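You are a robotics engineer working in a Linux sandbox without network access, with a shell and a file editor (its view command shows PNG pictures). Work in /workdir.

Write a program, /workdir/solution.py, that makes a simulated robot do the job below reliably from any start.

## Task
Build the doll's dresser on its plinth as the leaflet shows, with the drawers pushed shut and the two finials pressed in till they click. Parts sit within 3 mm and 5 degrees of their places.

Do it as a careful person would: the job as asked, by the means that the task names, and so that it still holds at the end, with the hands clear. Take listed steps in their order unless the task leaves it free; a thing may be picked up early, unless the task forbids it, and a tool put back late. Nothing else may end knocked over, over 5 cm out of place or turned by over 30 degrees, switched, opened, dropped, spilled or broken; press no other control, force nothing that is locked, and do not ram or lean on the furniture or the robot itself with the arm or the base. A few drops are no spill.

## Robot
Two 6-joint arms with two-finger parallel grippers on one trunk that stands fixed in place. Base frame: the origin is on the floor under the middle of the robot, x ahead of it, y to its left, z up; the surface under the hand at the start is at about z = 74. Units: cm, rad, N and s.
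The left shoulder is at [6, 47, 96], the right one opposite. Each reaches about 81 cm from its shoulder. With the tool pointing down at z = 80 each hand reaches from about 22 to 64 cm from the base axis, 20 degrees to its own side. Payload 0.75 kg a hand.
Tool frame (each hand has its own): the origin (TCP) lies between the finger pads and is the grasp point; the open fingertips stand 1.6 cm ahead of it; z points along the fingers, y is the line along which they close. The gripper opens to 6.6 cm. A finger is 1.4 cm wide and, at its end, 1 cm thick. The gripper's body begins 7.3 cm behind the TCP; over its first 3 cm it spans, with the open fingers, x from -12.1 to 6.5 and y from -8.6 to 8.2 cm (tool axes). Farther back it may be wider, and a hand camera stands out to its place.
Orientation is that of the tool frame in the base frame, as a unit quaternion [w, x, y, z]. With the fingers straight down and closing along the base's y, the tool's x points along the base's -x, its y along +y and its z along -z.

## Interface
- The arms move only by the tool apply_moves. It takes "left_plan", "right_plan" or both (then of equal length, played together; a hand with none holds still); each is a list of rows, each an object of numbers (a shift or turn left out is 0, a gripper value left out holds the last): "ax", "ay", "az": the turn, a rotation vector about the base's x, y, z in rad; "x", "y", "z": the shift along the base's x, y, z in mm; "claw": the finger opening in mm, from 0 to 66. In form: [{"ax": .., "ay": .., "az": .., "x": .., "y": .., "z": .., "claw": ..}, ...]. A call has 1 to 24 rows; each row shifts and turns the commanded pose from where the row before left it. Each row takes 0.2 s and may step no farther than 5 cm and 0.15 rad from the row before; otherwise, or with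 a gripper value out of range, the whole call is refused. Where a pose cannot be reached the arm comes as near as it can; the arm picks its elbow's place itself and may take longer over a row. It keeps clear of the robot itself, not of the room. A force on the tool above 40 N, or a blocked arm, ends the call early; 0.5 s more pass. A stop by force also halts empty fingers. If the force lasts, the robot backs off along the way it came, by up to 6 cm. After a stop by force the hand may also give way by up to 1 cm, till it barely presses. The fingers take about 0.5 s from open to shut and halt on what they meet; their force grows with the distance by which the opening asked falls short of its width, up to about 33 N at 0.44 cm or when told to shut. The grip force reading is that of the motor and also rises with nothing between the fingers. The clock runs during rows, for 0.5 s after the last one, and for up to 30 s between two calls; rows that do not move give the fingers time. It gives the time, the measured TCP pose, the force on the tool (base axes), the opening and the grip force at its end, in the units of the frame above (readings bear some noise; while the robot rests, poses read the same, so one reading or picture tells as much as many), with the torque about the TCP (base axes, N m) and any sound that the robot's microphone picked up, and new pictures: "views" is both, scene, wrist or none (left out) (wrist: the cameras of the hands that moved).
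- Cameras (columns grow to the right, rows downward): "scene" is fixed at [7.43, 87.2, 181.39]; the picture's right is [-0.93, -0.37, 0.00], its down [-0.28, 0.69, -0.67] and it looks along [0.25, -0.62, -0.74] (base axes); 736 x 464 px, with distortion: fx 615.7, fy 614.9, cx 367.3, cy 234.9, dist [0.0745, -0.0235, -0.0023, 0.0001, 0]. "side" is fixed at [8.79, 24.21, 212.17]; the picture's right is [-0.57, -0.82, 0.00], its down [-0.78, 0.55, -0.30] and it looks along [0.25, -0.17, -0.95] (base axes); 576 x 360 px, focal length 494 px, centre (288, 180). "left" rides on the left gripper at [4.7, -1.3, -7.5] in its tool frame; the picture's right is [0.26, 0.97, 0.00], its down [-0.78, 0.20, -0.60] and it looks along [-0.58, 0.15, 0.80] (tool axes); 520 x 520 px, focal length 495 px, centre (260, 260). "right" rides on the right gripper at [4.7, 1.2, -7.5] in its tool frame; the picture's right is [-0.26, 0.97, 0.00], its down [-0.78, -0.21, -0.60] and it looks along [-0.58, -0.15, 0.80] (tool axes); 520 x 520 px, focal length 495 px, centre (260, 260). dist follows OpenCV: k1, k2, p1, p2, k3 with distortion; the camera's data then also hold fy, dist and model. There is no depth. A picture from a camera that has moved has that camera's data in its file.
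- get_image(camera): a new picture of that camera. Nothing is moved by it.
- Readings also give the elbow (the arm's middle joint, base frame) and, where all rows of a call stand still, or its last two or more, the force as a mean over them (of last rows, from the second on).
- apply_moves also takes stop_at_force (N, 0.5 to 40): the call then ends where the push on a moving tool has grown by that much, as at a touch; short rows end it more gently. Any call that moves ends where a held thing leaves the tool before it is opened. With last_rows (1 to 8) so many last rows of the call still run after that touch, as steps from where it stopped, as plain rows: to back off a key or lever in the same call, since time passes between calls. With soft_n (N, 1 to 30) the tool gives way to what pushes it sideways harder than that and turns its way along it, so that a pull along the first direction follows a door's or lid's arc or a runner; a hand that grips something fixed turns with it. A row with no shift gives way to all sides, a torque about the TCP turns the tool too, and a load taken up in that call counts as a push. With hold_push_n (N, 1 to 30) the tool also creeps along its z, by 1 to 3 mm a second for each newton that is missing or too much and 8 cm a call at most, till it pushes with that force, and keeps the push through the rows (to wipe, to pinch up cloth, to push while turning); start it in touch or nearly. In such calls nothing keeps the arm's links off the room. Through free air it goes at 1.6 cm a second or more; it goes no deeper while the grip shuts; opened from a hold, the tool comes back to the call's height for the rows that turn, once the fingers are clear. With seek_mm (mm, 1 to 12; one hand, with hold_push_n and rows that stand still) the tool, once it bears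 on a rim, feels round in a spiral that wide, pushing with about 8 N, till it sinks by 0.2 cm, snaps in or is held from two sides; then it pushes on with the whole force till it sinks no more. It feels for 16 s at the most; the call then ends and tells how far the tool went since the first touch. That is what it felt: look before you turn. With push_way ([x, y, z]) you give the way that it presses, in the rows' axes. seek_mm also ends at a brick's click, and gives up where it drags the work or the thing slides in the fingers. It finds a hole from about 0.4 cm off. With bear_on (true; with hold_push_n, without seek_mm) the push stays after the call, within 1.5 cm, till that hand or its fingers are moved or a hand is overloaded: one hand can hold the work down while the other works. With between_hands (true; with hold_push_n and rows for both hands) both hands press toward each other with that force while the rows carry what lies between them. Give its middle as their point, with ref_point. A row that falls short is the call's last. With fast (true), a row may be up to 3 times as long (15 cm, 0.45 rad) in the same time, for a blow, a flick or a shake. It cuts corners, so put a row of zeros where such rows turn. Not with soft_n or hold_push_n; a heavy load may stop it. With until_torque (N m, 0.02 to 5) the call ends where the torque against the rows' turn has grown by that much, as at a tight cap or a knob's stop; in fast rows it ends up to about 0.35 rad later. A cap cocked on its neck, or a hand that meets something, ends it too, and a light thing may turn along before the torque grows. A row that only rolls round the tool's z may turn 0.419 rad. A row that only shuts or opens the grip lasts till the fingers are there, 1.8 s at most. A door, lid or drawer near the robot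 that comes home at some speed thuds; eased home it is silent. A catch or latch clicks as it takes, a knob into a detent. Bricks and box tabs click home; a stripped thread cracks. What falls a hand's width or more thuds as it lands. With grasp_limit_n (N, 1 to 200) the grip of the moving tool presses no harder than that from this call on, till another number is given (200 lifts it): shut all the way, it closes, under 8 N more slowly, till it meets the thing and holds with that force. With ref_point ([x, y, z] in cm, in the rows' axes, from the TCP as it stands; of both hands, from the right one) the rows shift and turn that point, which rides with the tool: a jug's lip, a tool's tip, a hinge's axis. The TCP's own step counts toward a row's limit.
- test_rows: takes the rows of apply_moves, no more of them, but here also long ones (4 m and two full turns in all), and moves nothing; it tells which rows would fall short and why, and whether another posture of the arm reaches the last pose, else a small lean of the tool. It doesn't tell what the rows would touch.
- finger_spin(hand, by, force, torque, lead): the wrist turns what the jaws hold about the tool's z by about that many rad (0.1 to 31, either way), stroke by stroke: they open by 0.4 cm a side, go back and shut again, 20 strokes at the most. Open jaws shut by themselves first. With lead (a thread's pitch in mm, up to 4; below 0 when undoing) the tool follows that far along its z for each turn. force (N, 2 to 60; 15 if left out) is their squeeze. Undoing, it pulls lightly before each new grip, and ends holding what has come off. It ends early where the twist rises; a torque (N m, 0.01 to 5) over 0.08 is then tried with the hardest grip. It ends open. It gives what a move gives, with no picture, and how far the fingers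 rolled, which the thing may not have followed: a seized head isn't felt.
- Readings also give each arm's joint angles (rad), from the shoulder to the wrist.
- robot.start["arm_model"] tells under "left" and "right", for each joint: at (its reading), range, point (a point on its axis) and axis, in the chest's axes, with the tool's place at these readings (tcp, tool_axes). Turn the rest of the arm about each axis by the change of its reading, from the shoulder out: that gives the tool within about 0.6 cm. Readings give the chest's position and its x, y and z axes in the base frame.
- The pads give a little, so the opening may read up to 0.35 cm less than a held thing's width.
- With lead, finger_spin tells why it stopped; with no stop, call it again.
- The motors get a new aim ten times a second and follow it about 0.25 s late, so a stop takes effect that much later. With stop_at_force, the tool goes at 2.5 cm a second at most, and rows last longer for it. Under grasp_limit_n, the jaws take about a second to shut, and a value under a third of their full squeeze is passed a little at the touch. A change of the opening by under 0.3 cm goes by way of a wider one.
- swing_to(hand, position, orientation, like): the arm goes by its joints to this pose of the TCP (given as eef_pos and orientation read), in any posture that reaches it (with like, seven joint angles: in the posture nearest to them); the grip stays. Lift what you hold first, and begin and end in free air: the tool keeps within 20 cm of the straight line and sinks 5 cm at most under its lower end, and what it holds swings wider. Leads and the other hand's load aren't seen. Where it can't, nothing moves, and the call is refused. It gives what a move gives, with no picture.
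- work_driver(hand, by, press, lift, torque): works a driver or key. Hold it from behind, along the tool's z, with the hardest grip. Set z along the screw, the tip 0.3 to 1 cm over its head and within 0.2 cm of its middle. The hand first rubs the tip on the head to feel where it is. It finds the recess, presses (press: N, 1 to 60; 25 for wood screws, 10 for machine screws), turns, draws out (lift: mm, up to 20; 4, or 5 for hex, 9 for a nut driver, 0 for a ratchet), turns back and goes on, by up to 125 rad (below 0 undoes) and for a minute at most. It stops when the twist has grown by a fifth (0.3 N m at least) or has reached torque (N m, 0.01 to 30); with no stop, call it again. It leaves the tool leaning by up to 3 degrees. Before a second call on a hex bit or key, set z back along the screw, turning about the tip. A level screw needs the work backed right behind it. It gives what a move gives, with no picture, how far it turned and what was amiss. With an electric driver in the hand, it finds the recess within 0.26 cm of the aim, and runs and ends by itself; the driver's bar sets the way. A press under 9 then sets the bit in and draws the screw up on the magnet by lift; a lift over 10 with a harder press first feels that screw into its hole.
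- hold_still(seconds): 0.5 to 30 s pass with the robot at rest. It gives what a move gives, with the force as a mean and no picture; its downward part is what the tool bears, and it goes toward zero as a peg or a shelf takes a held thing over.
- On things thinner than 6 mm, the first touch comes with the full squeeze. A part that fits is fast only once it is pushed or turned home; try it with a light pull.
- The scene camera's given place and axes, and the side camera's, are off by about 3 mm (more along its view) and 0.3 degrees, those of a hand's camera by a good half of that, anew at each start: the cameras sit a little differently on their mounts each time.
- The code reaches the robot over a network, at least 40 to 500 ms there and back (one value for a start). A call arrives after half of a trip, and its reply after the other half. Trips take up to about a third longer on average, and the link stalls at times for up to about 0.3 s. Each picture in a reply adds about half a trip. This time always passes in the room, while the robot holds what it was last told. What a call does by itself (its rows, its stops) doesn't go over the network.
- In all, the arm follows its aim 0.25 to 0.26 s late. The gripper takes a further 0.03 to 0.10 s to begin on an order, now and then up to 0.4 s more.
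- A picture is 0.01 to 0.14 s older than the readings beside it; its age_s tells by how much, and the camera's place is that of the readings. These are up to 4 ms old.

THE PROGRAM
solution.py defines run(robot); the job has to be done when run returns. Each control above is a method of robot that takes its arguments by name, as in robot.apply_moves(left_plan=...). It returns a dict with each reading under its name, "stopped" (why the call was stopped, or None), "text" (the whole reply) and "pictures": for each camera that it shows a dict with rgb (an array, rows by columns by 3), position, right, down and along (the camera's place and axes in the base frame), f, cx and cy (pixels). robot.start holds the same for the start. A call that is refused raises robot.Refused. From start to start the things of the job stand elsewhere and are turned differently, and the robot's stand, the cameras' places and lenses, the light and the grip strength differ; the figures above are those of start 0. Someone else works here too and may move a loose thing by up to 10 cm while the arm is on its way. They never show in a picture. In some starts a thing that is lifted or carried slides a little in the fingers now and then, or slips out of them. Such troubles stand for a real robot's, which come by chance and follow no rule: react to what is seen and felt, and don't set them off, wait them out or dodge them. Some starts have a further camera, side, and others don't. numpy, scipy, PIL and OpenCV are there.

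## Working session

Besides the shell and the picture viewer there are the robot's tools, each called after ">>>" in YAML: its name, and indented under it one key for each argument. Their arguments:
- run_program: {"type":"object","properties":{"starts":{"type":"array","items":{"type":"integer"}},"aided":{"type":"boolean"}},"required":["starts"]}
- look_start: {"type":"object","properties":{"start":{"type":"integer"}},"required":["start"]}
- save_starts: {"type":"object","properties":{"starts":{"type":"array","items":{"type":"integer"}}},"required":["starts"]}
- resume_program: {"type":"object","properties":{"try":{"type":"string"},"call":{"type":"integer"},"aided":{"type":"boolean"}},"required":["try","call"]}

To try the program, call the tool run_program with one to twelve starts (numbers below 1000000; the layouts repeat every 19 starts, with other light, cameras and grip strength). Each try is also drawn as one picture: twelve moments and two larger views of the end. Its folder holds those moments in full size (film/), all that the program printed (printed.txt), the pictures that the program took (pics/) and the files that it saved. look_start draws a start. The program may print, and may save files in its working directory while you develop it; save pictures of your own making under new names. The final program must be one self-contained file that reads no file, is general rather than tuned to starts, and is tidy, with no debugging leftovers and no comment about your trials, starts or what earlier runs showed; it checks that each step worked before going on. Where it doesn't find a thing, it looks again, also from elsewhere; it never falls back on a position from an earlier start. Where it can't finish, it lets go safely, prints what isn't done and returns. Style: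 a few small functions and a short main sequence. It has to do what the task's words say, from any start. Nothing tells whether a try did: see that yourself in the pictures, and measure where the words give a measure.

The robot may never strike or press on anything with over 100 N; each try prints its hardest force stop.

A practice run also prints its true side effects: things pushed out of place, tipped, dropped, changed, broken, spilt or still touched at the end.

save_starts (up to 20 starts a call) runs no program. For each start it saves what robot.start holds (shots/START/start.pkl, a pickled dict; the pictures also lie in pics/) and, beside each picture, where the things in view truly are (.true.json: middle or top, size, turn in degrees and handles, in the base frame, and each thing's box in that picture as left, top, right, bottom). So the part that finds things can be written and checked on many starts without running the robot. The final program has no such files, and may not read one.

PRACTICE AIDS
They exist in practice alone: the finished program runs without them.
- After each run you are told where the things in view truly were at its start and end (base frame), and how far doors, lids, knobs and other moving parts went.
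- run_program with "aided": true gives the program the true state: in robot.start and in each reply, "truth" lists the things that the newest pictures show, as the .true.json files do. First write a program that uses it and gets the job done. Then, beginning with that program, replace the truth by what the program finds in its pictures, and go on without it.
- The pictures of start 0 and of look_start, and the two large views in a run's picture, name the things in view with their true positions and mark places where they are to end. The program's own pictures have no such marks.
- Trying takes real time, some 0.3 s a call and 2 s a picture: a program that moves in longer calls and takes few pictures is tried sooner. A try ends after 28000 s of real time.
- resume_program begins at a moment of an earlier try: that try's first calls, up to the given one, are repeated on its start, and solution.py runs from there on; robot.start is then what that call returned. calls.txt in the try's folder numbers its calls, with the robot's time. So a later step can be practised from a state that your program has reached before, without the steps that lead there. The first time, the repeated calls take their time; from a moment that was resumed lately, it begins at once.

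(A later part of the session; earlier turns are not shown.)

```bash
cd /workdir && cat src/a_math.py src/c_things.py src/d_arm.py
```

```text
"""Builds the doll's dresser. Units: cm, rad, N. Poses are 4 x 4 matrices in the kit's frame:
origin on the mat under the plinth, x towards the dresser's back, y to the left, z up."""
import collections
import contextlib
import functools
import itertools
import re

import cv2
import numpy as np
from scipy.linalg import block_diag
from scipy.sparse.csgraph import dijkstra
from scipy.spatial.transform import Rotation

inv, norm = np.linalg.inv, np.linalg.norm
X, Y, Z = np.eye(3)
dice = np.random.default_rng(0)


class Mishap(Exception):
    """A step went otherwise than planned; it is begun again from what the cameras show."""


# ---------------------------------------------------------------- poses

def pose(at=(0, 0, 0), axes=np.eye(3)):
    T = np.zeros(np.broadcast_shapes(np.shape(at)[:-1], np.shape(axes)[:-2]) + (4, 4))
    T[..., :3, :3], T[..., :3, 3], T[..., 3, 3] = axes, at, 1
    return T


def shift(x=0, y=0, z=0):
    return pose((x, y, z))


def rotation(axis, angle):
    cross, angle = np.cross(np.eye(3), axis), np.asarray(angle)[..., None, None]
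    return np.eye(3) + np.sin(angle) * cross + (1 - np.cos(angle)) * (cross @ cross)


def turn(axis, degrees):
    return pose(axes=rotation(axis, np.radians(degrees)))


def moved(T, step):
    """T shifted by step[:3] and turned about its own origin by the rotation vector step[3:]."""
    return pose(T[:3, 3] + step[:3], Rotation.from_rotvec(step[3:]).as_matrix() @ T[:3, :3])


def step_to(A, B):
    """The step for which moved(A, step) is B."""
    return np.r_[B[:3, 3] - A[:3, 3], Rotation.from_matrix(B[:3, :3] @ A[:3, :3].T).as_rotvec()]


def place(T, points):
    return np.asarray(points) @ np.swapaxes(T[..., :3, :3], -1, -2) + (T[:, None, :3, 3] if T.ndim > 2 else T[:3, 3])


def unit(v):
    return v / np.maximum(norm(v, axis=-1, keepdims=True), 1e-9)


def spread(*sigmas):
    return np.diag(np.square(sigmas, dtype=float))


# ---------------------------------------------------------------- things and steps

IN_PLACE = spread(.07, .07, .05, .015, .015, .012)
WOBBLY = spread(.09, .22, .05, .035, .02, .015)
IN_HOLDER = spread(.12, .12, .03, .02, .015, .02)
ON_MAT = spread(.5, .5, .04, .015, .015, .12)
ASTRAY = spread(.8, .8, .8, .15, .15, .15)
LET_GO = spread(.2, .2, .2, .04, .04, .04)
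GRIPPED = spread(.2, .06, .2, .02, .06, .02)
ASKEW = spread(.6, .3, .6, .15, .15, .15)


class Thing:
    """Its pose is in the kit's frame or, while an arm holds it, in that tool's.
    Before each look it is believed to be at home, with the covariance doubt."""

    def __init__(self, name, at, doubt=None, holder=None):
        self.name, self.goal, self.width, self.redness, self.clicked = name, None, None, 0, False
        self.edges_in_view = self.edges_found = 0
        self.expect(at, doubt, holder)

    def expect(self, at, doubt, holder=None):
        self.pose, self.home, self.doubt, self.holder = at, at, doubt, holder

    def adopt(self, other):
        self.pose, self.edges_found, self.edges_in_view = other.pose, other.edges_found, other.edges_in_view

    @property
    def lying(self):
        return self.doubt is ON_MAT or self.doubt is ASTRAY

    @property
    def shape(self):
        return SHAPES[self.name]

    @property
    def where(self):
        return self.holder.where @ self.pose if self.holder else self.pose

    @property
    def enough_edges(self):
        return min(20, 2.7 * norm(self.shape.high - self.shape.low))

    @property
    def seen(self):
        return self.edges_found > max(.6 * self.enough_edges, .45 * self.edges_in_view)

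    @property
    def clearly_seen(self):
        return self.edges_found > max(self.enough_edges, .62 * self.edges_in_view)

    @property
    def missed(self):
        return self.edges_in_view > 1.5 * self.enough_edges and self.edges_found < .35 * self.edges_in_view

    @property
    def merit(self):
        return 3 * self.edges_found - self.edges_in_view

    def fits_better_than(self, other):
        """Whether this pose of a thing is clearly the truer; it needs more edges if none speak against the other."""
        shares = [thing.edges_found / (thing.edges_in_view + 4) for thing in (self, other)]
        refuted = other.edges_in_view - other.edges_found > self.enough_edges / 2
        return self.merit > other.merit + self.enough_edges * (.5 if refuted else 4) and shares[0] > shares[1] + .1

    def overlaps(self, other):
        points = place(inv(other.where) @ self.where, self.shape.points)
        return ((points > other.shape.low - .1) & (points < other.shape.high + .1)).all(1).mean() > .3

    def twists(self):
        return np.kron(np.eye(2), self.holder.where[:3, :3] if self.holder else np.eye(3))

    def from_home(self):
        return step_to(self.home, self.pose)

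    def nudge(self, step):
        self.pose = moved(self.pose, step)


HOLDERS = [("plinth", 0, 0, .7), ("drawer shelf", -3.5, -18.2, 1.1), ("worktop", 5.2, -18.2, 1.3),
           ("back panel", 6.8, 25.5, 8.5), ("cornice", -11, -18.2, 1.3),
           *[("cupboard side", -16.35, y, 4.6) for y in (12.5, 17.2, 21.9)],
           *[("rack side", -16.6, y, 5.1) for y in (27, 31.5)],
           *[("plate shelf", x, y, 1.1) for x, y in ((-17.5, -18.2), (.9, 21.5))],
           *[("finial", x, -30.8, 1.84) for x in (.5, 6)]]
DRAWERS = ["red drawer", "blue drawer"]
KIT = collections.Counter([name for name, *_ in HOLDERS] + 2 * DRAWERS)

# A part goes in along `way` and meets its mates at each gate, a distance before its goal.
# One that is slid in is aimed `high`, since it would tip its mates by bearing down on them, and is
# let go `short` of the goal. A fingertip can push it home at `spot` on the part, with about `force`.
Step = collections.namedtuple("Step", "name goal way mates gates spot force short high", defaults=(1.5, 0, 0))
STEPS = [
    *[Step("cupboard side", shift(-.35, y, 4.9), -Z, "plinth", [.9], (.8, 0, 3.5)) for y in POSTS],
    Step("drawer shelf", shift(-.35, 0, 4.92), X, "cupboard side", [4.5, 2.25], (-2.25, 1.6, 0), 0, 1.45, .08),
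    Step("worktop", shift(0, 0, 8.9), -Z, "cupboard side", [.9], (-.4, 0, .5)),
    Step("back panel", shift(2.235, 0, 8.9), -Z, "worktop", [9, 4.8, .95], (0, 0, 8.5)),
    *[Step(name, shift(-.95, y, z), X, "cupboard side", [4.55], (-2.85, 0, 0), 0, 1.8, .08)
      for name, z in (("red drawer", 2.93), ("blue drawer", 6.75)) for y in (-3.1, 3.1)],
    *[Step("rack side", shift(.8, y, 13.4), -Z, "worktop", [.9], (0, 0, 4.9)) for y in POSTS[::2]],
    *[Step("plate shelf", shift(.8, 0, z), X, "rack side", [2.4, 1.2], (-1.2, 0, 0), 0, .65, .07) for z in (12.15, 14.95)],
    Step("cornice", shift(.8, 0, 17.9), -Z, "rack side", [.9], (0, 0, .5)),
    *[Step("finial", shift(.8, y, 19.16), -Z, "cornice", [.85], (0, 0, 1.6), 4) for y in (4, -4)],
]

# ---------------------------------------------------------------- arms

UPPER_ARM, FOREARM, HAND = np.array([5.955, 0, 30]), 30, 19.98
JOINT_RANGE = np.array([(-2.9, -1.7, .45, -2.9, .25, -2.9), (2.9, 1.22, 2.75, 2.9, 1.95, 2.9)])
JOINT_STOPS = np.array([(-3, -1.725, .2, -3, .15, -3), (3, 1.245, 2.85, 3, 2.05, 3)])
STIFFNESS = np.array([5000, 26500, 22000, 1000, 4300, 900])
SAG_BY_LEVER = np.array([0, 1.85, 1.5, 9, 5.5, 0]) * 1e-4
FRICTION = np.array([5.3, 3.3, 4, 1.3, 1.2, 3.6]) * 1e-3
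DRIFT = spread(.004, .006, .006, .012, .012, .012, .1, .1, .1)
OPEN, EMPTY = 6.6, .15


class Arm:
    """error: what to add to the six joint readings and to the shoulder's place to get the true ones.
    order: the joint angles last asked for, from which the soft joints rest off by sag, friction and trim.
    trim: what is learnt from the misses, in a lasting part and one for the present posture.
    snags: the tool's poses at which the hand has met something unforeseen."""

    def __init__(self, robot, name, kit):
        start, self.robot, self.name, self.kit = robot.start, robot, name, kit
        self.sign = -1 if name == "left" else 1
        self.base = inv(kit) @ shift(*start["chest position"]) @ shift(6, -47 * self.sign)
        self.error = self.home = np.zeros(9)
        self.doubt = spread(.015, .015, .02, .05, .05, .05, .6, .6, .6)
        self.other, self.order, self.trim, self.snags, self.clicked = None, None, np.zeros((2, 6)), [], False
        self.read(start)
        mount = inv(kit @ self.where) @ camera_pose(start["pictures"][name])
        self.camera = Thing("camera", mount, spread(.15, .15, .2, .003, .003, .003), self)

    def read(self, reply):
        """Takes in the coarse joint readings, refined by the finer one of the tool's place."""
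        coarse = np.delete(reply[self.name + "_joint angles"], 2)
        axes, places, T = self.chain(coarse)
        off = place(inv(self.kit), reply[self.name + "_eef_pos"]) + self.error[6:] - T[:3, 3]
        self.reading = coarse + np.linalg.pinv(np.cross(axes, T[:3, 3] - places).T) @ off
        self.opening = reply[self.name + "_opening"]
        self.where = self.tool(self.angles)

    @property
    def calibrated(self):
        return self.camera.pose is not self.camera.home

    @property
    def angles(self):
        return self.reading + self.error[:6]

    def chain(self, q):
        """The axes and places of the six joints at the angles q, and the tool's pose."""
        R, at = self.base[:3, :3], self.base[:3, 3] + self.error[6:] + np.zeros(np.shape(q)[:-1] + (3,))
        axes, places = [], []
        links = (0 * Z, UPPER_ARM, FOREARM * Z, 0 * Z, 0 * Z, HAND * Z)
        for j, (axis, link) in enumerate(zip((self.sign * Z, Y, Y, self.sign * Z, Y, self.sign * Z), links)):
            R = R @ rotation(axis, q[..., j])
            axes.append(R @ axis)
            places.append(at)
            at = at + R @ link
        return np.stack(axes, -2), np.stack(places, -2), pose(at, R)

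    def tool(self, q):
        return self.chain(q)[2]

    def solve(self, T):
        """The joint angles that bring the tool to T; not numbers where there are none."""
        T = inv(shift(*self.error[6:]) @ self.base) @ T
        x, y, z = np.moveaxis(T[..., :3, 3] - HAND * T[..., :3, 2], -1, 0)
        upper, kink = norm(UPPER_ARM), np.arctan2(UPPER_ARM[0], UPPER_ARM[2])
        bend = np.arccos(np.clip((x * x + y * y + z * z - upper ** 2 - FOREARM ** 2) / (2 * upper * FOREARM), -1, 1))
        waist = np.arctan2(y, x)
        lean = np.arctan2(np.hypot(x, y), z) - np.arctan2(FOREARM * np.sin(bend), upper + FOREARM * np.cos(bend))
        W = rotation(Y, -lean - bend) @ rotation(Z, -waist) @ T[..., :3, :3]
        q = np.stack([self.sign * waist, lean - kink, bend + kink, self.sign * np.arctan2(W[..., 1, 2], W[..., 0, 2]),
                      np.arccos(np.clip(W[..., 2, 2], -1, 1)), self.sign * np.arctan2(W[..., 2, 1], -W[..., 2, 0])], -1)
        return np.where(((q > JOINT_STOPS[0]) & (q < JOINT_STOPS[1])).all(-1, keepdims=True), q, np.nan)

    def twists(self):
        """How the tool shifts and turns with each of the nine errors."""
        axes, places, T = self.chain(self.angles)
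        return np.c_[np.c_[np.cross(axes, T[:3, 3] - places), axes].T, np.eye(6, 3)]

    def from_home(self):
        return self.error - self.home

    def nudge(self, step):
        self.error = self.error + step
        self.where = self.tool(self.angles)

    def parts(self):
        """What the cameras may see of this hand."""
        fingers = [Thing((name, side), shift(y=side * self.opening / 2), holder=self)
                   for name in ("fingertip", "finger") for side in (-1, 1)]
        return fingers + [Thing("hand", np.eye(4), holder=self)]

    def sag(self, q):
        """How far the arm's weight turns each joint from its order."""
        axes, places, T = self.chain(q)
        hand = T[..., None, :3, :] @ (-.8, 0, -10, 1) - places
        forearm, upper_arm = [(places[..., [j], :] - places) * (np.arange(6) < j)[:, None] for j in (3, 2)]
        return SAG_BY_LEVER * (np.cross(1.1 * hand + forearm + upper_arm, -Z) * axes).sum(-1)

    def at_ease(self):
        """The order under which the joints stay where they are and push nowhere."""
        return self.reading - self.sag(self.angles) - self.trim.sum(0)

    def get_in_step(self):
        """Makes the standing order known again, as it is not at the start or after a stop."""
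        if self.order is None:
            order = self.at_ease()
            T = self.kit @ shift(*-self.error[6:]) @ self.tool(order)
            try:
                self.read(self.robot.swing_to(
                    hand=self.name, position=T[:3, 3].tolist(), like=np.insert(order, 2, 0).tolist(),
                    orientation=np.roll(Rotation.from_matrix(T[:3, :3]).as_quat(), 1).tolist()))
                self.order = order
            except self.robot.Refused:
                self.order = self.reading

    def rows(self, orders):
        """The rows of apply_moves that lead from the standing order through these."""
        poses, rows = self.kit @ self.tool(np.vstack([self.order, orders])), []
        for A, B in zip(poses, poses[1:]):
            step = step_to(A, B)
            count = int(max(norm(step[:3]) / 4.9, norm(step[3:]) / .145)) + 1
            row = step * (10, 10, 10, 1, 1, 1) / count
            rows += [dict(zip(("x", "y", "z", "ax", "ay", "az"), row.tolist()))] * count
        return rows

    def snag(self, what):
        self.order, self.trim = None, self.trim * [[1], [0]]
        self.snags.append(self.where)
        return Mishap(f"the {self.name} arm {what}")

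    def dislike(self, T):
        """What tool poses cost for being like those at which the hand has snagged."""
        return sum(3 * np.exp(-np.square((T - snag)[:, :3] / (.35, .35, .35, 6)).sum((1, 2))) for snag in self.snags)

    def send(self, orders, opening=None, wait=1, **options):
        """Fingers that are to close do so at once, fingers that are to open only at the end."""
        self.get_in_step()
        rows = self.rows(orders) + [{"x": 0}] * wait
        if opening is not None:
            first = 0 if opening < self.opening else len(rows) - wait - 1
            rows[first:] = [dict(row, claw=10 * opening) for row in rows[first:]]
        for part in np.array_split(rows, (len(rows) + 23) // 24):
            before, self.order = self.reading, None
            reply = self.robot.apply_moves(**{self.name + "_plan": list(part)}, **options)
            self.read(reply)
            self.other.read(reply)
            self.clicked |= bool(re.search("heard.*(snap|click)", reply["text"]))
            self.doubt = self.doubt + DRIFT * norm((self.reading - before) * (1, 1, 1, .5, .5, .5))
            if reply["stopped"] or "out of reach" in reply["text"]:
                raise self.snag(f"stopped: {reply['stopped'] or 'out of reach'}")
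        self.order = orders[-1]

    def follow(self, path, force=None, opening=None):
        """Moves through true joint angles, a row each, leading each joint by its friction.
        With a force, it ends pushing so; without, it is in free air and learns its trim."""
        path, rows = np.vstack([self.angles, path]), np.arange(len(path))
        heading = np.clip((path[np.minimum(rows + 3, len(rows))] - path[np.maximum(rows - 4, 0)]) / .002, -1, 1)
        sag = self.sag(path[1:])
        self.trim[1] *= np.exp(-norm(path[-1] - path[0]) / .4)
        orders = path[1:] - self.error[:6] - sag - self.trim.sum(0) + (FRICTION + .4 * abs(sag)) * heading
        if force is not None:
            orders += (rows[:, None] + 1) / len(rows) * (force @ self.twists()[:3, :6]) / STIFFNESS
        self.send(orders, opening)
        if norm(step_to(self.where, self.tool(path[-1]))[:3]) > 1.5:
            raise self.snag("was held up")
        if force is None:
            miss = np.clip(self.angles - path[-1], -.012, .012)
            self.trim = self.trim + [.1 * miss * (abs(heading[-1]) == 1), .4 * miss]

    def line(self, pace, T, *onward):
        """The joint path of a straight move to T, in rows of about pace, and of a row to each onward pose."""
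        step = step_to(self.where, T)
        count = int(max(norm(step[:3]), 12 * norm(step[3:])) / pace) + 2
        path = self.solve(np.array([moved(self.where, step * share) for share in eased(count)] + [*onward]))
        path = np.vstack([path[:-1][np.isfinite(path[:-1, 0])], path[-1]])
        if not (abs(np.diff(np.vstack([self.angles, path]), axis=0)) < .5).all():
            raise Mishap(f"the {self.name} arm cannot go straight there")
        return path

    def go(self, T, opening=None):
        self.follow(self.line(.7, T), opening=opening)

    def slide(self, T, force=0 * Z):
        """Moves slowly and straight while in touch with something."""
        self.follow(self.line(.3, T), force)

    def weave(self, T):
        """Slides along x to T, swaying sideways and up and down, so that edges that bear on each other slip past."""
        step, phases = step_to(self.where, T), np.linspace(0, 2 * np.pi, 46)
        poses = [shift(0, .21 * np.sin(2 * a), .19 * np.sin(4.5 * a)) @ moved(self.where, step * min(a / 2.5, 1)) for a in phases]
        self.follow(self.line(.3, *poses), 0 * Z)

    def run_up(self, T, way, within, opening=None, length=.65):
        """Comes to T along way, and again till the readings show the tool on that line."""
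        for attempt in range(5):
            self.follow(self.line(.5, *[shift(*-way * length * k) @ T for k in (1, .7, .4, .15, 0)]), opening=opening)
            miss, opening = step_to(self.where, T), None
            if norm(miss[:3]) > (.65 if attempt else 1):
                raise self.snag("does not get there")
            if norm(np.r_[np.cross(miss[:3], way), 4 * miss[3:]]) < within * (1 + attempt / 5):
                return

    def grip(self, opening, **options):
        self.send([self.at_ease()], opening, wait=4, **options)


def eased(count):
    share = np.arange(1, count + 1) / count
    return share - np.sin(2 * np.pi * share) / (2 * np.pi) * .5
```

```bash
cd /workdir && cat src/g_room.py src/h_plan.py; cat tmp/t86.py; cat dev/log.py dev/few.py dev/short.py
```

```text
# ---------------------------------------------------------------- keeping clear

BODY_BALLS = np.array([*[(-.4, y, -8.6, 2.9) for y in (-6, -3, 0, 3, 6)], (-9, 0, -11.3, 4), (-5, 0, -11.5, 2.6),
                       (-1, 0, -12, 3.8), (0, 0, -16, 3.8), (0, 0, -20, 4)])
RAIL_RIM = np.array([(x, y, z) for x, z in ((3, -7.7), (3, -8.7), (3, -9.7), (-2.9, -7.7), (-2.9, -9.7))
                     for y in np.linspace(-8, 8, 15)])
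FINGER_BALLS = np.array([(0, .45, 1, .85), (0, .45, -.3, .9), (.1, 1.3, -2.2, 1.9), (-.4, 1.6, -5.3, 2.8)])
FINGER_POINTS = np.vstack([skin((-.65, .65, 0, .9, -.5, 1.6), .55), skin((-1.15, 1.35, .25, 2.3, -2.7, -1.1), .7),
                           skin((-2.7, 1.6, .25, 2.9, -4.3, -3.4), .9)])


def on_both_fingers(rows, opening):
    """Points or balls of one finger, for both fingers at each opening."""
    half = np.asarray(opening, float)[..., None, None] / 2 * np.eye(rows.shape[1])[1]
    return np.concatenate([rows + half, (rows + half) * (1, -1, 1, 1)[:rows.shape[1]]], -2)


def hand_balls(arm, T, opening, fingers=FINGER_BALLS):
    """The middles and radii of balls that cover the hand at each tool pose."""
    body = np.vstack([BODY_BALLS, (5.3, 1.4 * arm.sign, -8.2, 1.5)])
    balls = np.concatenate([np.broadcast_to(body, (len(T), *body.shape)),
                            on_both_fingers(fingers, np.broadcast_to(opening, len(T)))], 1)
    return place(T, balls[..., :3]), balls[0, :, 3]


def link_balls(places):
    shoulder, elbow, wrist = places[:, 1], places[:, 2], places[:, 4]
    balls = [shoulder + k * (elbow - shoulder) for k in (.35, .55, .8, 1)] + [elbow + k * (wrist - elbow) for k in np.arange(1, 7) / 7]
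    return np.stack(balls, 1), np.array([6] * 4 + [4.5] * 6)


def arm_balls(arm, q, opening, load=None, **fingers):
    _, places, T = arm.chain(np.reshape(q, (-1, 6)))
    pieces = [hand_balls(arm, T, opening, **fingers), link_balls(places)]
    if load:
        points = skin(np.ravel([load.shape.low, load.shape.high], "F"), 2.5)
        pieces.append((place(T @ load.pose, points), np.zeros(len(points))))
    return np.concatenate([middles for middles, _ in pieces], 1), np.concatenate([radii for _, radii in pieces])


def ball_gaps(first, second):
    """The gap between each set of balls of the first and each of the second."""
    (a, a_radii), (b, b_radii) = first, second
    flat_a, flat_b = np.float32(a.reshape(-1, 3)), np.float32(b.reshape(-1, 3))
    squares = np.square(flat_a).sum(1)[:, None] + np.square(flat_b).sum(1) - 2 * flat_a @ flat_b.T
    distances = np.sqrt(np.maximum(squares, 0)).reshape(*a.shape[:2], *b.shape[:2])
    return ((distances - np.float32(b_radii)).min(3) - a_radii[:, None]).min(1)


def room(points, radii, things, far=3):
    """For each set of balls, the gap to the nearest of the things' boxes."""
    radii, flat = np.broadcast_to(radii, points.shape[:2]).ravel(), np.float32(points.reshape(-1, 3))
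    gaps, axes = np.full(len(flat), float(far)), flat.T.copy()
    for thing in things:
        corners, near = place(thing.where, thing.shape.starts), np.arange(len(flat))
        for axis in (2, 1, 0):
            near = near[abs(axes[axis, near] - (corners[:, axis].max() + corners[:, axis].min()) / 2)
                        < np.ptp(corners[:, axis]) / 2 + far + radii[near]]
        local = place(inv(thing.where), flat[near]).T.copy()
        for box in thing.shape.boxes if len(near) else ():
            out = abs(local - box.mean(1)[:, None]) - np.diff(box) / 2
            distance = np.sqrt(np.square(np.maximum(out, 0)).sum(0)) + np.minimum(out.max(0), 0)
            gaps[near] = np.minimum(gaps[near], distance - radii[near])
    return gaps.reshape(points.shape[:2]).min(1)


FINE_FINGERS = np.vstack([np.c_[FINGER_POINTS, np.zeros(len(FINGER_POINTS))], FINGER_BALLS[-1:]])


def room_for_arm(arm, q, opening, things):
    """The gap between the arm and the things, or the arm's own links, at each posture."""
    if not len(q):
        return np.zeros(0)
    points, radii = arm_balls(arm, q, opening, fingers=FINE_FINGERS)
    hand, links = points[:, :len(BODY_BALLS) + 1], points[:, -10:-3]
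    own = norm(hand[:, :, None] - links[:, None], axis=3) - radii[:hand.shape[1], None] - radii[-10:-3]
    points, radii = np.hstack([points, place(arm.tool(q), RAIL_RIM)]), np.r_[radii, [.6] * len(RAIL_RIM)]
    return np.minimum(room(points, radii, things), own.min((1, 2)) + 1)


def strain(q):
    """What a posture costs for being near the joints' limits."""
    margin = np.minimum(q - JOINT_RANGE[0], JOINT_RANGE[1] - q)
    return np.where(margin > 0, 8 * np.square(np.maximum(.35 - margin, 0)), np.inf).sum(-1)


def tightness(gap, least, enough):
    return np.where(gap < least, np.inf, 2 * np.square(np.maximum(1 - gap / enough, 0)))


def way_through(cell, arm, goal, opening):
    """Joint waypoints from where the arm is to goal that keep clear of everything, or None."""
    load, other, opening = cell.load(arm), arm.other, min(arm.opening, OPEN if opening is None else opening)
    things = cell.obstacles() + [part for part in cell.parts if part.holder is other]
    in_the_way = arm_balls(other, other.angles, other.opening)

    def gaps(q):
        found = np.minimum(room_for_arm(arm, q, opening, things), ball_gaps(arm_balls(arm, q, opening, load), in_the_way)[:, 0] - 1.4)
        return np.minimum(found, room(place(arm.tool(q) @ load.pose, load.shape.points), 0, things)) if load else found

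    if not ball_gaps(arm_balls(arm, goal, opening, load), in_the_way).item() > .7:
        return None
    ends = np.array([arm.angles, goal])
    end_gaps, end_places = np.minimum(gaps(ends), 2), arm.tool(ends)[:, :3, 3]

    def clear(q):
        from_ends = norm(arm.tool(q)[:, None, :3, 3] - end_places, axis=2)
        return gaps(q) > np.minimum((end_gaps - .25 + .2 * from_ends).min(1), 2)

    def sweep(a, b):
        return abs(a - b) @ (55, 55, 40, 15, 20, 8)

    lifts = [shift(-back, 0, up) for back in (0, 4, 10) for up in (0, 3, 7, 13, 20)][1:]
    lifts += [turn(Z, way) @ shift(out, 0, up) @ turn(Z, -way) for way in range(0, 360, 60) for out, up in ((2, 4), (4, 10))]
    near = [arm.solve(np.array([lift @ T for lift in lifts] + [T @ shift(z=-k) for k in (3, 7)])) for T in arm.tool(ends)]
    raised = [np.r_[q[0], lean, bend, q[3:]] for q in ends for lean in (.3, -.1, -.5) for bend in (1.2, 1.6)]
    anywhere = ends[0] + dice.random((80, 1)) * (ends[1] - ends[0]) + dice.normal((0, -.25, .1, 0, 0, 0), .25, (80, 6))
    nodes = np.vstack(near + [raised, anywhere])
    nodes = nodes[np.isfinite(strain(nodes))]
    nodes = np.vstack([ends, nodes[clear(nodes)]])
    lengths, failures, checked = sweep(nodes[:, None], nodes) + 6, np.zeros(len(nodes)), set()
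    for _ in range(250):
        before = dijkstra(lengths + (lengths > 0) * failures ** 2, indices=1, return_predecessors=True)[1]
        if before[0] < 0:
            break
        route = [0]
        while route[-1] != 1:
            route.append(before[route[-1]])
        for a, b in set(zip(route, route[1:])) - checked:
            if not clear(np.linspace(nodes[a], nodes[b], int(lengths[a, b] / 1.3))).all():
                lengths[a, b] = lengths[b, a] = 0
                failures[[a, b]] += 1
                break
            checked.add((a, b))
        else:
            return nodes[route]


def travel(cell, arm, goal, opening=None):
    """Takes an arm through free air to the joint angles goal."""
    waypoints = way_through(cell, arm, goal, opening)
    if waypoints is None:
        raise Mishap(f"no free way for the {arm.name} arm")
    pace, path = (2.2, .09) if cell.load(arm) else (3.5, .12), []
    for a, b in zip(waypoints, waypoints[1:]):
        poses = arm.tool(np.linspace(a, b, 9))
        length = sum(abs(step_to(A, B)) for A, B in zip(poses, poses[1:]))
        count = int(1.4 * max(norm(length[:3]) / pace[0], norm(length[3:]) / pace[1], abs(b - a).max() / .2)) + 2
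        path += [a + share * (b - a) for share in eased(count)] + [b]
    arm.follow(path, opening=opening)


RESTING = np.array([.3, -.35, 1.9, 0, 1.5, .3])


def go_to_work(cell, arm, poses, opening=None):
    """Takes an arm to the first of the poses in which it will work; an idle other arm makes room first."""
    other, postures = arm.other, arm.solve(np.array(poses))
    if not np.isfinite(postures).all():
        raise Mishap(f"that is out of the {arm.name} arm's reach")
    gap = ball_gaps(arm_balls(arm, postures, OPEN, cell.load(arm)), arm_balls(other, other.angles, OPEN)).min()
    if not cell.load(other) and (gap < 4.5 or way_through(cell, arm, postures[0], opening) is None):
        travel(cell, other, RESTING)
    travel(cell, arm, postures[0], opening)


def viewpoint(cell, arm, target, from_side, distances, beside=None, keenness=2):
    """Joint angles from which the arm's camera sees target past the balls beside, preferably from from_side."""
    choices = np.array(list(itertools.product(range(0, 360, 15), range(10, 90, 12), range(0, 360, 45), distances)))
    bearing, rise, roll, distance = choices.T
    cameras = shift(*target) @ turn(Z, bearing) @ turn(Y, 90 + rise) @ turn(Z, roll) @ pose(-distance[:, None] * Z)
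    q = arm.solve(cameras @ inv(arm.camera.pose))
    cost = strain(q) + distance / 8 + .3 * abs(np.nan_to_num(q) - arm.angles).sum(1)
    cost += keenness * norm(cameras[:, :3, 2] + unit(from_side), axis=1)
    best = np.argsort(cost)[:400]
    best = best[np.isfinite(cost[best])]
    cost = cost[best] + tightness(room_for_arm(arm, q[best], OPEN, cell.obstacles()), 2, 3)
    if beside and len(best):
        cost += tightness(ball_gaps(arm_balls(arm, q[best], OPEN), beside).min(1), 3.8, 8)
        marks = target + 2.5 * np.vstack([0 * Z, np.eye(3), -np.eye(3), 2 * Y, -2 * Y])
        rays = marks[:, None] + np.linspace(.05, .9, 12)[:, None] * (cameras[best, None, None, :3, 3] - marks[:, None])
        blocked = ball_gaps((rays.reshape(-1, 12, 3), np.zeros(12)), (beside[0][:1], beside[1])) < 0
        cost += 4 * blocked.reshape(len(best), -1).mean(1)
    if not np.isfinite(cost).any():
        raise Mishap(f"no view for the {arm.name} camera")
    return q[best[cost.argmin()]]


# ---------------------------------------------------------------- choosing grips

def pinch(axis, width, xs, ys, zs, cost=0):
    """Places at which a part may be pinched along an axis, its width there, and what such a grip costs."""
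    return [(axis, width, spot, cost) for spot in itertools.product(xs, ys, zs)]


def both(*values):
    return sorted({sign * value for value in values for sign in (1, -1)})


PINCHES = {
    "cupboard side": pinch(Y, .6, (-1.2, 0, 1.2), [0], both(1.2, 2.3)) + pinch(X, 4.5, [0], [0], both(1.5), 2)
    + pinch(X, 4.5, [0], both(.45), both(1.5), 4),
    "rack side": pinch(Y, .6, both(0, .3), [0], (-2.5, .15, 2.7)) + pinch(X, 2.4, [0], [0], (-2.5, .15, 2.8), 2)
    + pinch(X, 2.4, [0], both(.45), (-2.5, .15, 2.8), 4),
    "drawer shelf": pinch(X, 4.5, [0], both(1.5, 1.8, 2.1, 4.4, 4.8), [0]) + pinch(X, 4.5, [0], both(3.1), [.45], 1.5),
    "worktop": pinch(X, 5.8, [0], both(0, 1.5, 4.7, 6), [0]) + pinch(X, 5.8, [0], both(0, 3, 4.5), [.3], .5)
    + pinch(X, 5.8, [0], both(0, 4.5), [-.3], 2),
    "cornice": pinch(X, 3.7, [0], both(0, 1.5, 4.7, 6), [0]) + pinch(X, 3.7, [0], both(0, 1.5, 3, 4.5, 6), [.3], .5)
    + pinch(X, 3.7, [0], both(0, 4.5), [-.3], 2),
    "plate shelf": pinch(X, 2.4, [0], both(0, 1.5, 4.8), [0]) + pinch(Z, .6, [-.9], both(0, 1.5, 3), [0], .3)
    + pinch(Z, .6, [-.5], both(0, 1.5, 3), [0]) + pinch(X, 2.4, [0], both(0, 4.8), [.45], 3),
    "back panel": pinch(X, .5, [0], both(0, 3.8), both(6.8)) + pinch(X, .5, [0], both(3.8), both(3)),
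    **dict.fromkeys(DRAWERS, pinch(Y, 5.5, (-1.2, -.7, .6), [0], (-.3, .5)) + pinch(X, 4.5, [.65], both(1.9), (-.3, .5), .5)),
    "finial": pinch(Y, 1.4, [0], [0], [.05]) + pinch(Y, 1.4, [0], [0], [.3], 1) + pinch(Y, 1.4, [0], [0], [.55], 2),
}
PAD = np.array([0, 0, 1.])
BACK_OFF, PUT_DOWN_COST, HANDOVER_COST = 3.5, 3, 3

Grips = collections.namedtuple("Grips", "tool width cost")
Berth = collections.namedtuple("Berth", "pose way length")
Leg = collections.namedtuple("Leg", "arm tool width")
Plan = collections.namedtuple("Plan", "cost part leg then")


def clear_of(width):
    return np.minimum(width + 1, OPEN)


def spins(name):
    """The turns about its own axis that leave a part looking the same."""
    return turn(Z, np.arange(0, 360, 20 if name == "finial" else 360))


def skew(name, tool):
    """The turn that would lay the fingers flat on a part, for poses of the tool in the part's frame."""
    return np.cross(tool[..., :3, 1], np.round(tool[..., :3, 1])) * (name != "finial")


@functools.cache
def grips_for(name, askew):
    """The tool's poses in the part's frame at which the fingers can pinch it, squarely or also askew."""
    found, leans = [], [(np.eye(3), 0)]
    if askew and name == "back panel":
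        leans += [(rotation(axis, angle), 3) for axis in (Y, Z) for angle in (-.13, .13)]
    elif askew:
        leans += [(rotation(Z, angle), 2 + 10 * abs(angle)) for angle in both(.12, .24, .3, .35)]
    for axis, width, spot, cost in PINCHES[name]:
        for side, angle, (lean, more) in itertools.product((1, -1), np.radians(range(0, 360, 6)), leans):
            along = rotation(axis, angle) @ np.roll(axis, 1)
            T = pose(spot, lean @ np.c_[np.cross(side * axis, along), side * axis, along]) @ shift(*-PAD)
            found.append((T, width, cost + more + .06 * norm(spot)))
    tool, width, cost = map(np.array, zip(*found))
    in_tool = place(inv(tool), SHAPES[name].points)
    depth = np.where(abs(in_tool[..., 0]) < 2, -in_tool[..., 2], 0).max(1).clip(0)
    return Grips(tool[depth < 4.5], width[depth < 4.5], (cost + .1 * depth)[depth < 4.5])


def grips_and_start(cell, part, berth, askew):
    """The grips on a part, and what each costs each arm to begin with; a held part has its present grip alone."""
    grips, turns = grips_for(part.name, askew), spins(part.name)
    grips = grips._replace(cost=grips.cost + cell.setbacks * dice.random(len(grips.cost)))
    if part.holder:
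        grips = Grips(*[np.concatenate([column, [now]]) for column, now in zip(grips, (inv(part.pose), part.width, 0))])
    present = np.tile(np.arange(len(grips.tool)) == len(grips.tool) - 1, len(turns))
    grips = Grips((turns[:, None] @ grips.tool).reshape(-1, 4, 4), *np.tile(grips[1:], len(turns)))
    if part.holder:
        return grips, {arm: np.where(present & (arm is part.holder), 0, np.inf) for arm in cell.arms}
    return grips, {arm: berth_costs(arm, part.name, berth, grips, cell.obstacles(but=part)) for arm in cell.arms}


def however_spun(part, costs):
    count = len(spins(part.name))
    return {arm: np.tile(cost.reshape(count, -1).min(0), count) for arm, cost in costs.items()}


def berth_costs(arm, name, berth, grips, things=None, among=True, opening=OPEN):
    """What each grip costs for taking a part from a berth or bringing it there; without things, by reach alone."""
< truncated lines 279-344 >
...s)
        return {arm: PUT_DOWN_COST + onward + berth_costs(
            arm, part.name, berth, grips, things, downward & np.isfinite(so_far[arm] + onward)) for arm in cell.arms}

    hopes = [min((cost + so_far[arm]).min() for arm, cost in by_way_of(berth, None).items()) for berth in berths]
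    for k in np.argsort(hopes)[:min(12, np.isfinite(hopes).sum())]:
        for arm, cost in by_way_of(berths[k], cell.obstacles(but=part)).items():
            offer(arm, cost, lambda index: berths[k])
    return costs, how


def way_up(part):
    return Berth(part.where, -Z, max(2.2, 3.5 - place(part.where, part.shape.starts)[:, 2].min()))


def way_out(part, step):
    """The berth in which a part lies: it comes out of the dresser as it went in, and else upward."""
    offset = part.where[:3, 3] - step.goal[:3, 3]
    if norm(np.cross(offset, step.way)) < .8 and -offset @ step.way < step.gates[0]:
        return Berth(part.where, step.way, step.gates[0] + 1 + offset @ step.way)
    return way_up(part)


def plan(cell, part, step, askew=False):
    """The cheapest way of a part to its goal: the grip to begin with, and what to do with it:
    a Leg to hand it over to, a Berth to lay it in, or None to fit it in."""
    grips, so_far = grips_and_start(cell, part, way_out(part, step), askew)
    goal = Berth(shift(*-step.way * step.short) @ step.goal, step.way, step.gates[0] + 1.2 - step.short)
    off_line = norm(np.cross(place(grips.tool, PAD[None])[:, 0], step.way), axis=1)
    on_edges = (norm(skew(part.name, grips.tool), axis=1) > .06) & (grips.width > 2)
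    unsteady = grips.cost + .2 * off_line + 8 * on_edges
    to_go = {arm: unsteady + berth_costs(arm, part.name, goal, grips, cell.obstacles(but=part), opening=0)
             + 2 * strain(arm.solve(shift(*-goal.way * goal.length) @ goal.pose @ grips.tool)) for arm in cell.arms}
    how, options = {arm: np.full(len(grips.tool), None) for arm in cell.arms}, []
    for legs in (1, 2, 3):
        for arm, cost in (to_go if part.holder else however_spun(part, to_go)).items():
            k = (so_far[arm] + cost).argmin()
            options.append(Plan(so_far[arm][k] + cost[k], part, Leg(arm, grips.tool[k], grips.width[k]), how[arm][k]))
        best = min(options, key=lambda option: option.cost)
        if best.cost < 3.5 * legs + 1 or legs == 3:
            return best
        if legs == 1:
            later = however_spun(part, to_go)
            spots = free_spots(cell, part, lambda at: -.15 * np.max([norm(at - arm.base[:3, 3], axis=1) for arm in cell.arms], 0))
            berths = list(free_berths(cell, part, spots))
        else:
            anyhow = {arm: np.zeros(len(grips.tool)) for arm in cell.arms}
            later = however_spun(part, one_more_leg(cell, part, grips, later, anyhow, berths)[0])
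        to_go, how = one_more_leg(cell, part, grips, later, so_far, berths)


def plan_aside(cell, part):
    """The cheapest way to be rid of a part: laid down, upright if it can be, away from here and from the
    dresser's front, or else let go as it hangs from the fingers, just over the mat."""
    grips, so_far = grips_and_start(cell, part, way_up(part), False)
    spots = [*free_spots(cell, part, lambda at: np.minimum(abs(at[:, 1]), norm(at - part.where[:3, 3], axis=1)).clip(0, 16) / 2)]
    choices = [(4 * (berth.pose[2, 2] < .9), berth) for berth in free_berths(cell, part, spots)]
    for spot, yaw in itertools.product(spots, range(0, 360, 30)) if part.holder else ():
        axes = (turn(Z, yaw) @ turn(Y, 180) @ part.pose)[:3, :3]
        T = pose((*spot, .6 - (part.shape.starts @ axes[2]).min()), axes)
        choices.append((32 - 20 * min(room(place(T, part.shape.points)[None], 0, cell.obstacles(but=part))[0], .6), Berth(T, -Z, 3.5)))
    options = [Plan(np.inf, part, None, None)]
    for (more, berth), arm in itertools.product(choices, cell.arms):
        cost = more + so_far[arm] + grips.cost + berth_costs(
            arm, part.name, berth, grips, cell.obstacles(but=part), np.isfinite(so_far[arm]))
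        options.append(Plan(cost.min(), part, Leg(arm, grips.tool[cost.argmin()], grips.width[cost.argmin()]), berth))
    return min(options, key=lambda option: option.cost)


def in_the_way(cell, parts, step):
    """A loose thing on the mat without which one of these parts could be brought to its goal."""
    known = cell.parts
    lying = [thing for thing in known if thing.lying and thing not in parts]
    for thing in sorted(lying, key=lambda thing: norm(thing.where[:2, 3] - (-8, 0))):
        cell.parts = [part for part in known if part is not thing]
        cost = min(plan(cell, part, step).cost for part in parts)
        cell.parts = known
        if np.isfinite(cost):
            return thing
"""t86.py RUN:look:name ... : search for a lost part in logged pictures"""
import sys,time; sys.path.insert(0,'/workdir')
from show import *
ims=[];lab=[]
for a in sys.argv[1:]:
    run,n,name=a.split(':'); name=name.replace('_',' ')
    c,views=getlook(run,int(n)); DEV['truth']=pickle.load(open(f'{rundir(run)}/look{int(n):03d}.pkl','rb'))['truth']
    c.parts=[p for p in c.parts if not (p.name==name and p.lying)]
    old=list(c.parts); t=time.time()
    for v in views: c.search(v)
    new=[p for p in c.parts if p not in old]
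    print(a,c.lost,f'{time.time()-t:.1f}s',[f"{p.name} {'astray' if p.doubt is ASTRAY else 'mat'} {p.edges_found:.0f}/{p.edges_in_view:.0f} {p.where[:3,3]} {np.degrees(step_to(np.eye(4), p.where)[3:]).round()}{true_pose(c,p)}" for p in new])
    for v in views: ims.append(overlay(v,c.scenery(),1)); lab.append(a[-20:])
sheet('a',ims,min(3,len(ims)),lab)
import pickle, time, traceback, zlib, base64
np.set_printoptions(linewidth=220, suppress=True, precision=2)
DEV = dict(calls=0, looks=0, t=0, moves=[], truth=[])


class Spy:
    def __init__(self, robot):
        self.r, self.start, self.Refused = robot, robot.start, robot.Refused

    def __getattr__(self, name):
        if name.startswith('__') or name == 'r': raise AttributeError(name)
        def call(**k):
            reply = getattr(self.r, name)(**k)
            DEV['calls'] += 1
            DEV['t'] = reply.get('t', DEV['t'])
            if reply.get('truth'): DEV['truth'] = reply['truth']
            DEV['reply'] = reply
            if True:
                extra = [l for l in reply['text'].splitlines() if (name != 'get_image' or 'heard' in l) and not l.startswith(('left_', 'right_', 'chest', 't:', 'stops so far')) and 'joints allow' not in l]
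                if extra or reply['stopped']: say('   !!', name, reply['stopped'], extra, {k: v for k, v in reply.items() if 'force' in k or 'sound' in k} if reply['stopped'] else '')
            return reply
        return call


LOG = []


def say(*a):
    line = ' '.join(map(str, (f"[{DEV['calls']} {DEV['t']:.0f}s]", *a)))
    LOG.append(line)
    with open('log.txt', 'a') as f: f.write(line + '\n')


_print = print
def print(*a, **k):
    say('PRINT', *a)
    DEV.setdefault('printed', []).append(' '.join(map(str, a)))


def fmt(v):
    v = np.asarray(v)
    return ' '.join(f'{x * 10:+.1f}' for x in v[:3]) + ('|' + ' '.join(f'{np.degrees(x):+.1f}' for x in v[3:]) if len(v) > 3 else '')


def state_of(cell):
    robot = cell.robot
    cell.robot = None
    for a in cell.arms: a.robot = None
    ids = {id(b): i for i, b in enumerate(cell.arms)}
    def thing(t): return {k: (ids[id(v)] if k == 'holder' and v is not None else v) for k, v in t.__dict__.items()}
    out = {k: ([thing(t) for t in v] if k in ('parts', 'fixtures', 'keep_off') else v) for k, v in cell.__dict__.items() if k not in ('arms', 'views')}
    out['arms'] = [{k: (thing(v) if k == 'camera' else v) for k, v in a.__dict__.items() if k != 'other'} for a in cell.arms]
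    out = pickle.dumps(out)
    cell.robot = robot
    for a in cell.arms: a.robot = robot
    return out


def cell_of(data, robot):
    d = pickle.loads(data)
    cell = Cell.__new__(Cell)
    arms = [Arm.__new__(Arm) for _ in range(2)]
    def thing(k):
        t = Thing(k['name'], k['pose']); t.__dict__.update(k)
        if t.holder is not None: t.holder = arms[t.holder]
        for D in (ON_MAT, IN_PLACE, WOBBLY, IN_HOLDER, LET_GO, GRIPPED, ASKEW, ASTRAY):
            if t.doubt is not None and np.array_equal(D, t.doubt): t.doubt = D
        return t
    for a, k in zip(arms, d['arms']):
        a.snags = []; a.__dict__.update(k); a.camera = thing(k['camera']); a.robot = robot
    cell.__dict__.update({k: ([thing(t) for t in v] if k in ('parts', 'fixtures', 'keep_off') else v) for k, v in d.items()})
    arms[0].other, arms[1].other = arms[::-1]
    cell.arms, cell.robot, cell.setbacks, cell.views = arms, robot, d.get('setbacks', 0), []
    return cell


def true_pose(cell, part):
    names = {'worktop': 'dresser worktop', 'red drawer': 'red doll drawer', 'blue drawer': 'blue doll drawer'}
    c = [t for t in DEV['truth'] if t['name'] == names.get(part.name, part.name)]
    if not c: return ''
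    kit = cell.arms[0].kit[:3, 3]
    o = np.array([54 + 5 * round((kit[0] - 54) / 5), 7.5 + 5 * round((kit[1] - 7.5) / 5), 76.5])
    t = min(c, key=lambda t: norm(np.array(t['centre']) - o - part.where[:3, 3]))
    return f" true-est {fmt(np.array(t['centre']) - o - part.where[:3, 3])} yaw {t['yaw'] + 90:.0f} tilt {t['tilt']}"


_look, _photo, _send, _follow = Cell.look, Cell.photo, Arm.send, Arm.follow


def look(cell, *arms):
    before, tools, poses = state_of(cell), [a.where for a in arms], {id(p): p.pose for p in cell.parts}
    t0 = time.process_time()
    _look(cell, *arms)
    views = cell.views
    DEV['looks'] += 1
    pickle.dump(dict(truth=DEV['truth'], calls=DEV['calls'], before=before, after=state_of(cell), arms=[a.name for a in arms], f=[v.f for v in views],
                     jpg=[cv2.imencode('.jpg', v.rgb, [cv2.IMWRITE_JPEG_QUALITY, 95, cv2.IMWRITE_JPEG_SAMPLING_FACTOR, cv2.IMWRITE_JPEG_SAMPLING_FACTOR_444])[1] for v in views]), open(f"look{DEV['looks']:03d}.pkl", 'wb'))
    everything = cell.parts + cell.fixtures
    say(f" look{DEV['looks']}", *[f'{a.name[0]} {fmt(step_to(T, a.where))}' for a, T in zip(arms, tools)],
        f"all {sum(p.edges_found for p in everything):.0f}/{sum(p.edges_in_view for p in everything):.0f}",
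        *[f'MISSED {p.name} {p.edges_found:.0f}/{p.edges_in_view:.0f}' for p in cell.parts if p.missed])
    p = DEV.get('part')
    if p in cell.parts:
        step = DEV.get('step')
        togo = f" togo {still_to_go(cell, p, step):.2f} off {fmt(step_to(step.goal, p.where))}" if step and mates(cell, step) and norm(p.where[:3, 3] - step.goal[:3, 3]) < step.gates[0] + 2 else f" at {p.where[:3, 3]} {np.degrees(step_to(np.eye(4), p.where)[3:]).round(1)}"
        say(f"     {p.name} {p.edges_found:.0f}/{p.edges_in_view:.0f}{togo} changed {fmt(step_to(poses[id(p)], p.pose))}" + true_pose(cell, p))
        for m in cell.parts:
            if m.goal is not None and norm(m.from_home() * (1, 1, 1, 6, 6, 6)) > .17: say(f"        mate {m.name} {m.goal[:3, 3]} {m.edges_found:.0f}/{m.edges_in_view:.0f} off {fmt(m.from_home())}" + true_pose(cell, m))
    DEV['moves'].append(('look', [(a.name, a.reading, a.error, a.doubt) for a in arms]))


def follow(arm, path, force=None, opening=None, **k):
    start, trim = arm.angles, arm.trim
    _follow(arm, path, force, opening, **k)
    reply = DEV['reply']
    DEV['moves'].append(('move', arm.name, start, np.array(path), arm.order, arm.reading, arm.error, force, trim, DEV.get('phase'), reply[arm.name + '_ft_force']))
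    if DEV.get('loud', 1) and DEV.get('phase') != 'travel':
        say(f"       {arm.name[0]} move {fmt(step_to(arm.tool(start), arm.tool(path[-1]))[:3])} miss {fmt(step_to(arm.tool(path[-1]), arm.where))} F {reply[arm.name + '_ft_force']} open {arm.opening}/{reply[arm.name + '_grip_force']}", '' if force is None or not force.any() else f'push {norm(force)}')
    return reply


Cell.look, Arm.follow = look, follow


def traced(name, show=lambda *a, **k: ''):
    inner = globals()[name]
    def outer(*a, **k):
        phase, DEV['phase'] = DEV.get('phase'), name
        for x in a:
            if isinstance(x, Thing): DEV['part'] = x
        if show: say(name, show(*a, **k))
        try:
            return inner(*a, **k)
        except Mishap as e:
            say('   MISHAP in', name, e)
            raise
        finally:
            DEV['phase'] = phase
    globals()[name] = outer


def leg_text(leg):
    return f"{leg.arm.name} w{leg.width} at {place(leg.tool, PAD).round(1)} z{leg.tool[:3, 2].round(2)} cam{leg.tool[:3, 0].round(1)}"


traced('travel', None)
traced('take', lambda c, p, l, *_: f'{p.name} at {p.where[:3, 3]} {leg_text(l)}')
traced('fit_in', lambda c, p, s: f'{p.name} to {s.goal[:3, 3]}')
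traced('hand_over')
traced('lay_down', lambda c, p, b, **k: f'{b.pose[:3, 3]} {b.pose[:3, :3].round(1).tolist()}')
traced('let_go')
traced('pass_gate', lambda c, p, s, g: f'{g}')
traced('put_aside')
traced('look_down_on', lambda c, x, y: f'{x} {y}')
traced('press', lambda c, p, s, f: f'{p.name} {f}')
traced('seat')
traced('recover')
traced('inspect')
traced('view_closely')
traced('examine', lambda c, p: f'{p.name} {p.where[:3, 3]}')
traced('study_hold')
traced('stand_clear')
_advance, _refind, _search = advance, refind, Cell.search


def advance(cell):
    step = cell.open_steps[0]
    index = [s is step for s in STEPS].index(True)
    if index != DEV.get('index'):
        pickle.dump(dict(state=state_of(cell), calls=DEV['calls'], index=index), open(f'state{index:02d}.pkl', 'wb'))
        say(f'=== STEP {index} {step.name}')
    DEV['step'], DEV['index'] = step, index
    try:
        return _advance(cell)
    finally:
        pickle.dump(DEV['moves'], open('moves.pkl', 'wb'))


def refind(cell, part, guesses, **k):
    before = part.pose, part.edges_found, part.edges_in_view
    seen = _refind(cell, part, guesses, **k)
    if part.pose is not before[0]: say(f'     REFOUND {part.name} {before[1]:.0f}/{before[2]:.0f} -> {part.edges_found:.0f}/{part.edges_in_view:.0f} by {fmt(step_to(before[0], part.pose))}' + true_pose(cell, part))
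    return seen


def search(cell, view):
    lost, old = cell.lost, list(cell.parts)
    _search(cell, view)
    if lost: say('     search', lost, '->', [f'{p.name} {p.where[:3, 3]} {np.degrees(step_to(np.eye(4), p.where)[3:]).round()}{true_pose(cell, p)}' for p in cell.parts if p not in old])


Cell.search = search
_run = run


def run(robot):
    t0 = time.time()
    try:
        globals().get('dev_run', _run)(Spy(robot))
    except Exception:
        print(traceback.format_exc()[-900:])
    pickle.dump(DEV['moves'], open('moves.pkl', 'wb'))
    say('real', round(time.time() - t0), 'cpu', round(time.process_time()))
    _print(LOG[-1], 'step', DEV.get('index'), '|', ' | '.join(DEV.get('printed', []))[-500:])
ATTEMPTS = 4
_advance2 = advance


def advance(cell):
    if DEV['t'] > 2300: raise SystemError('time cap')
    return _advance2(cell)
STEPS[:] = STEPS[:1]
```

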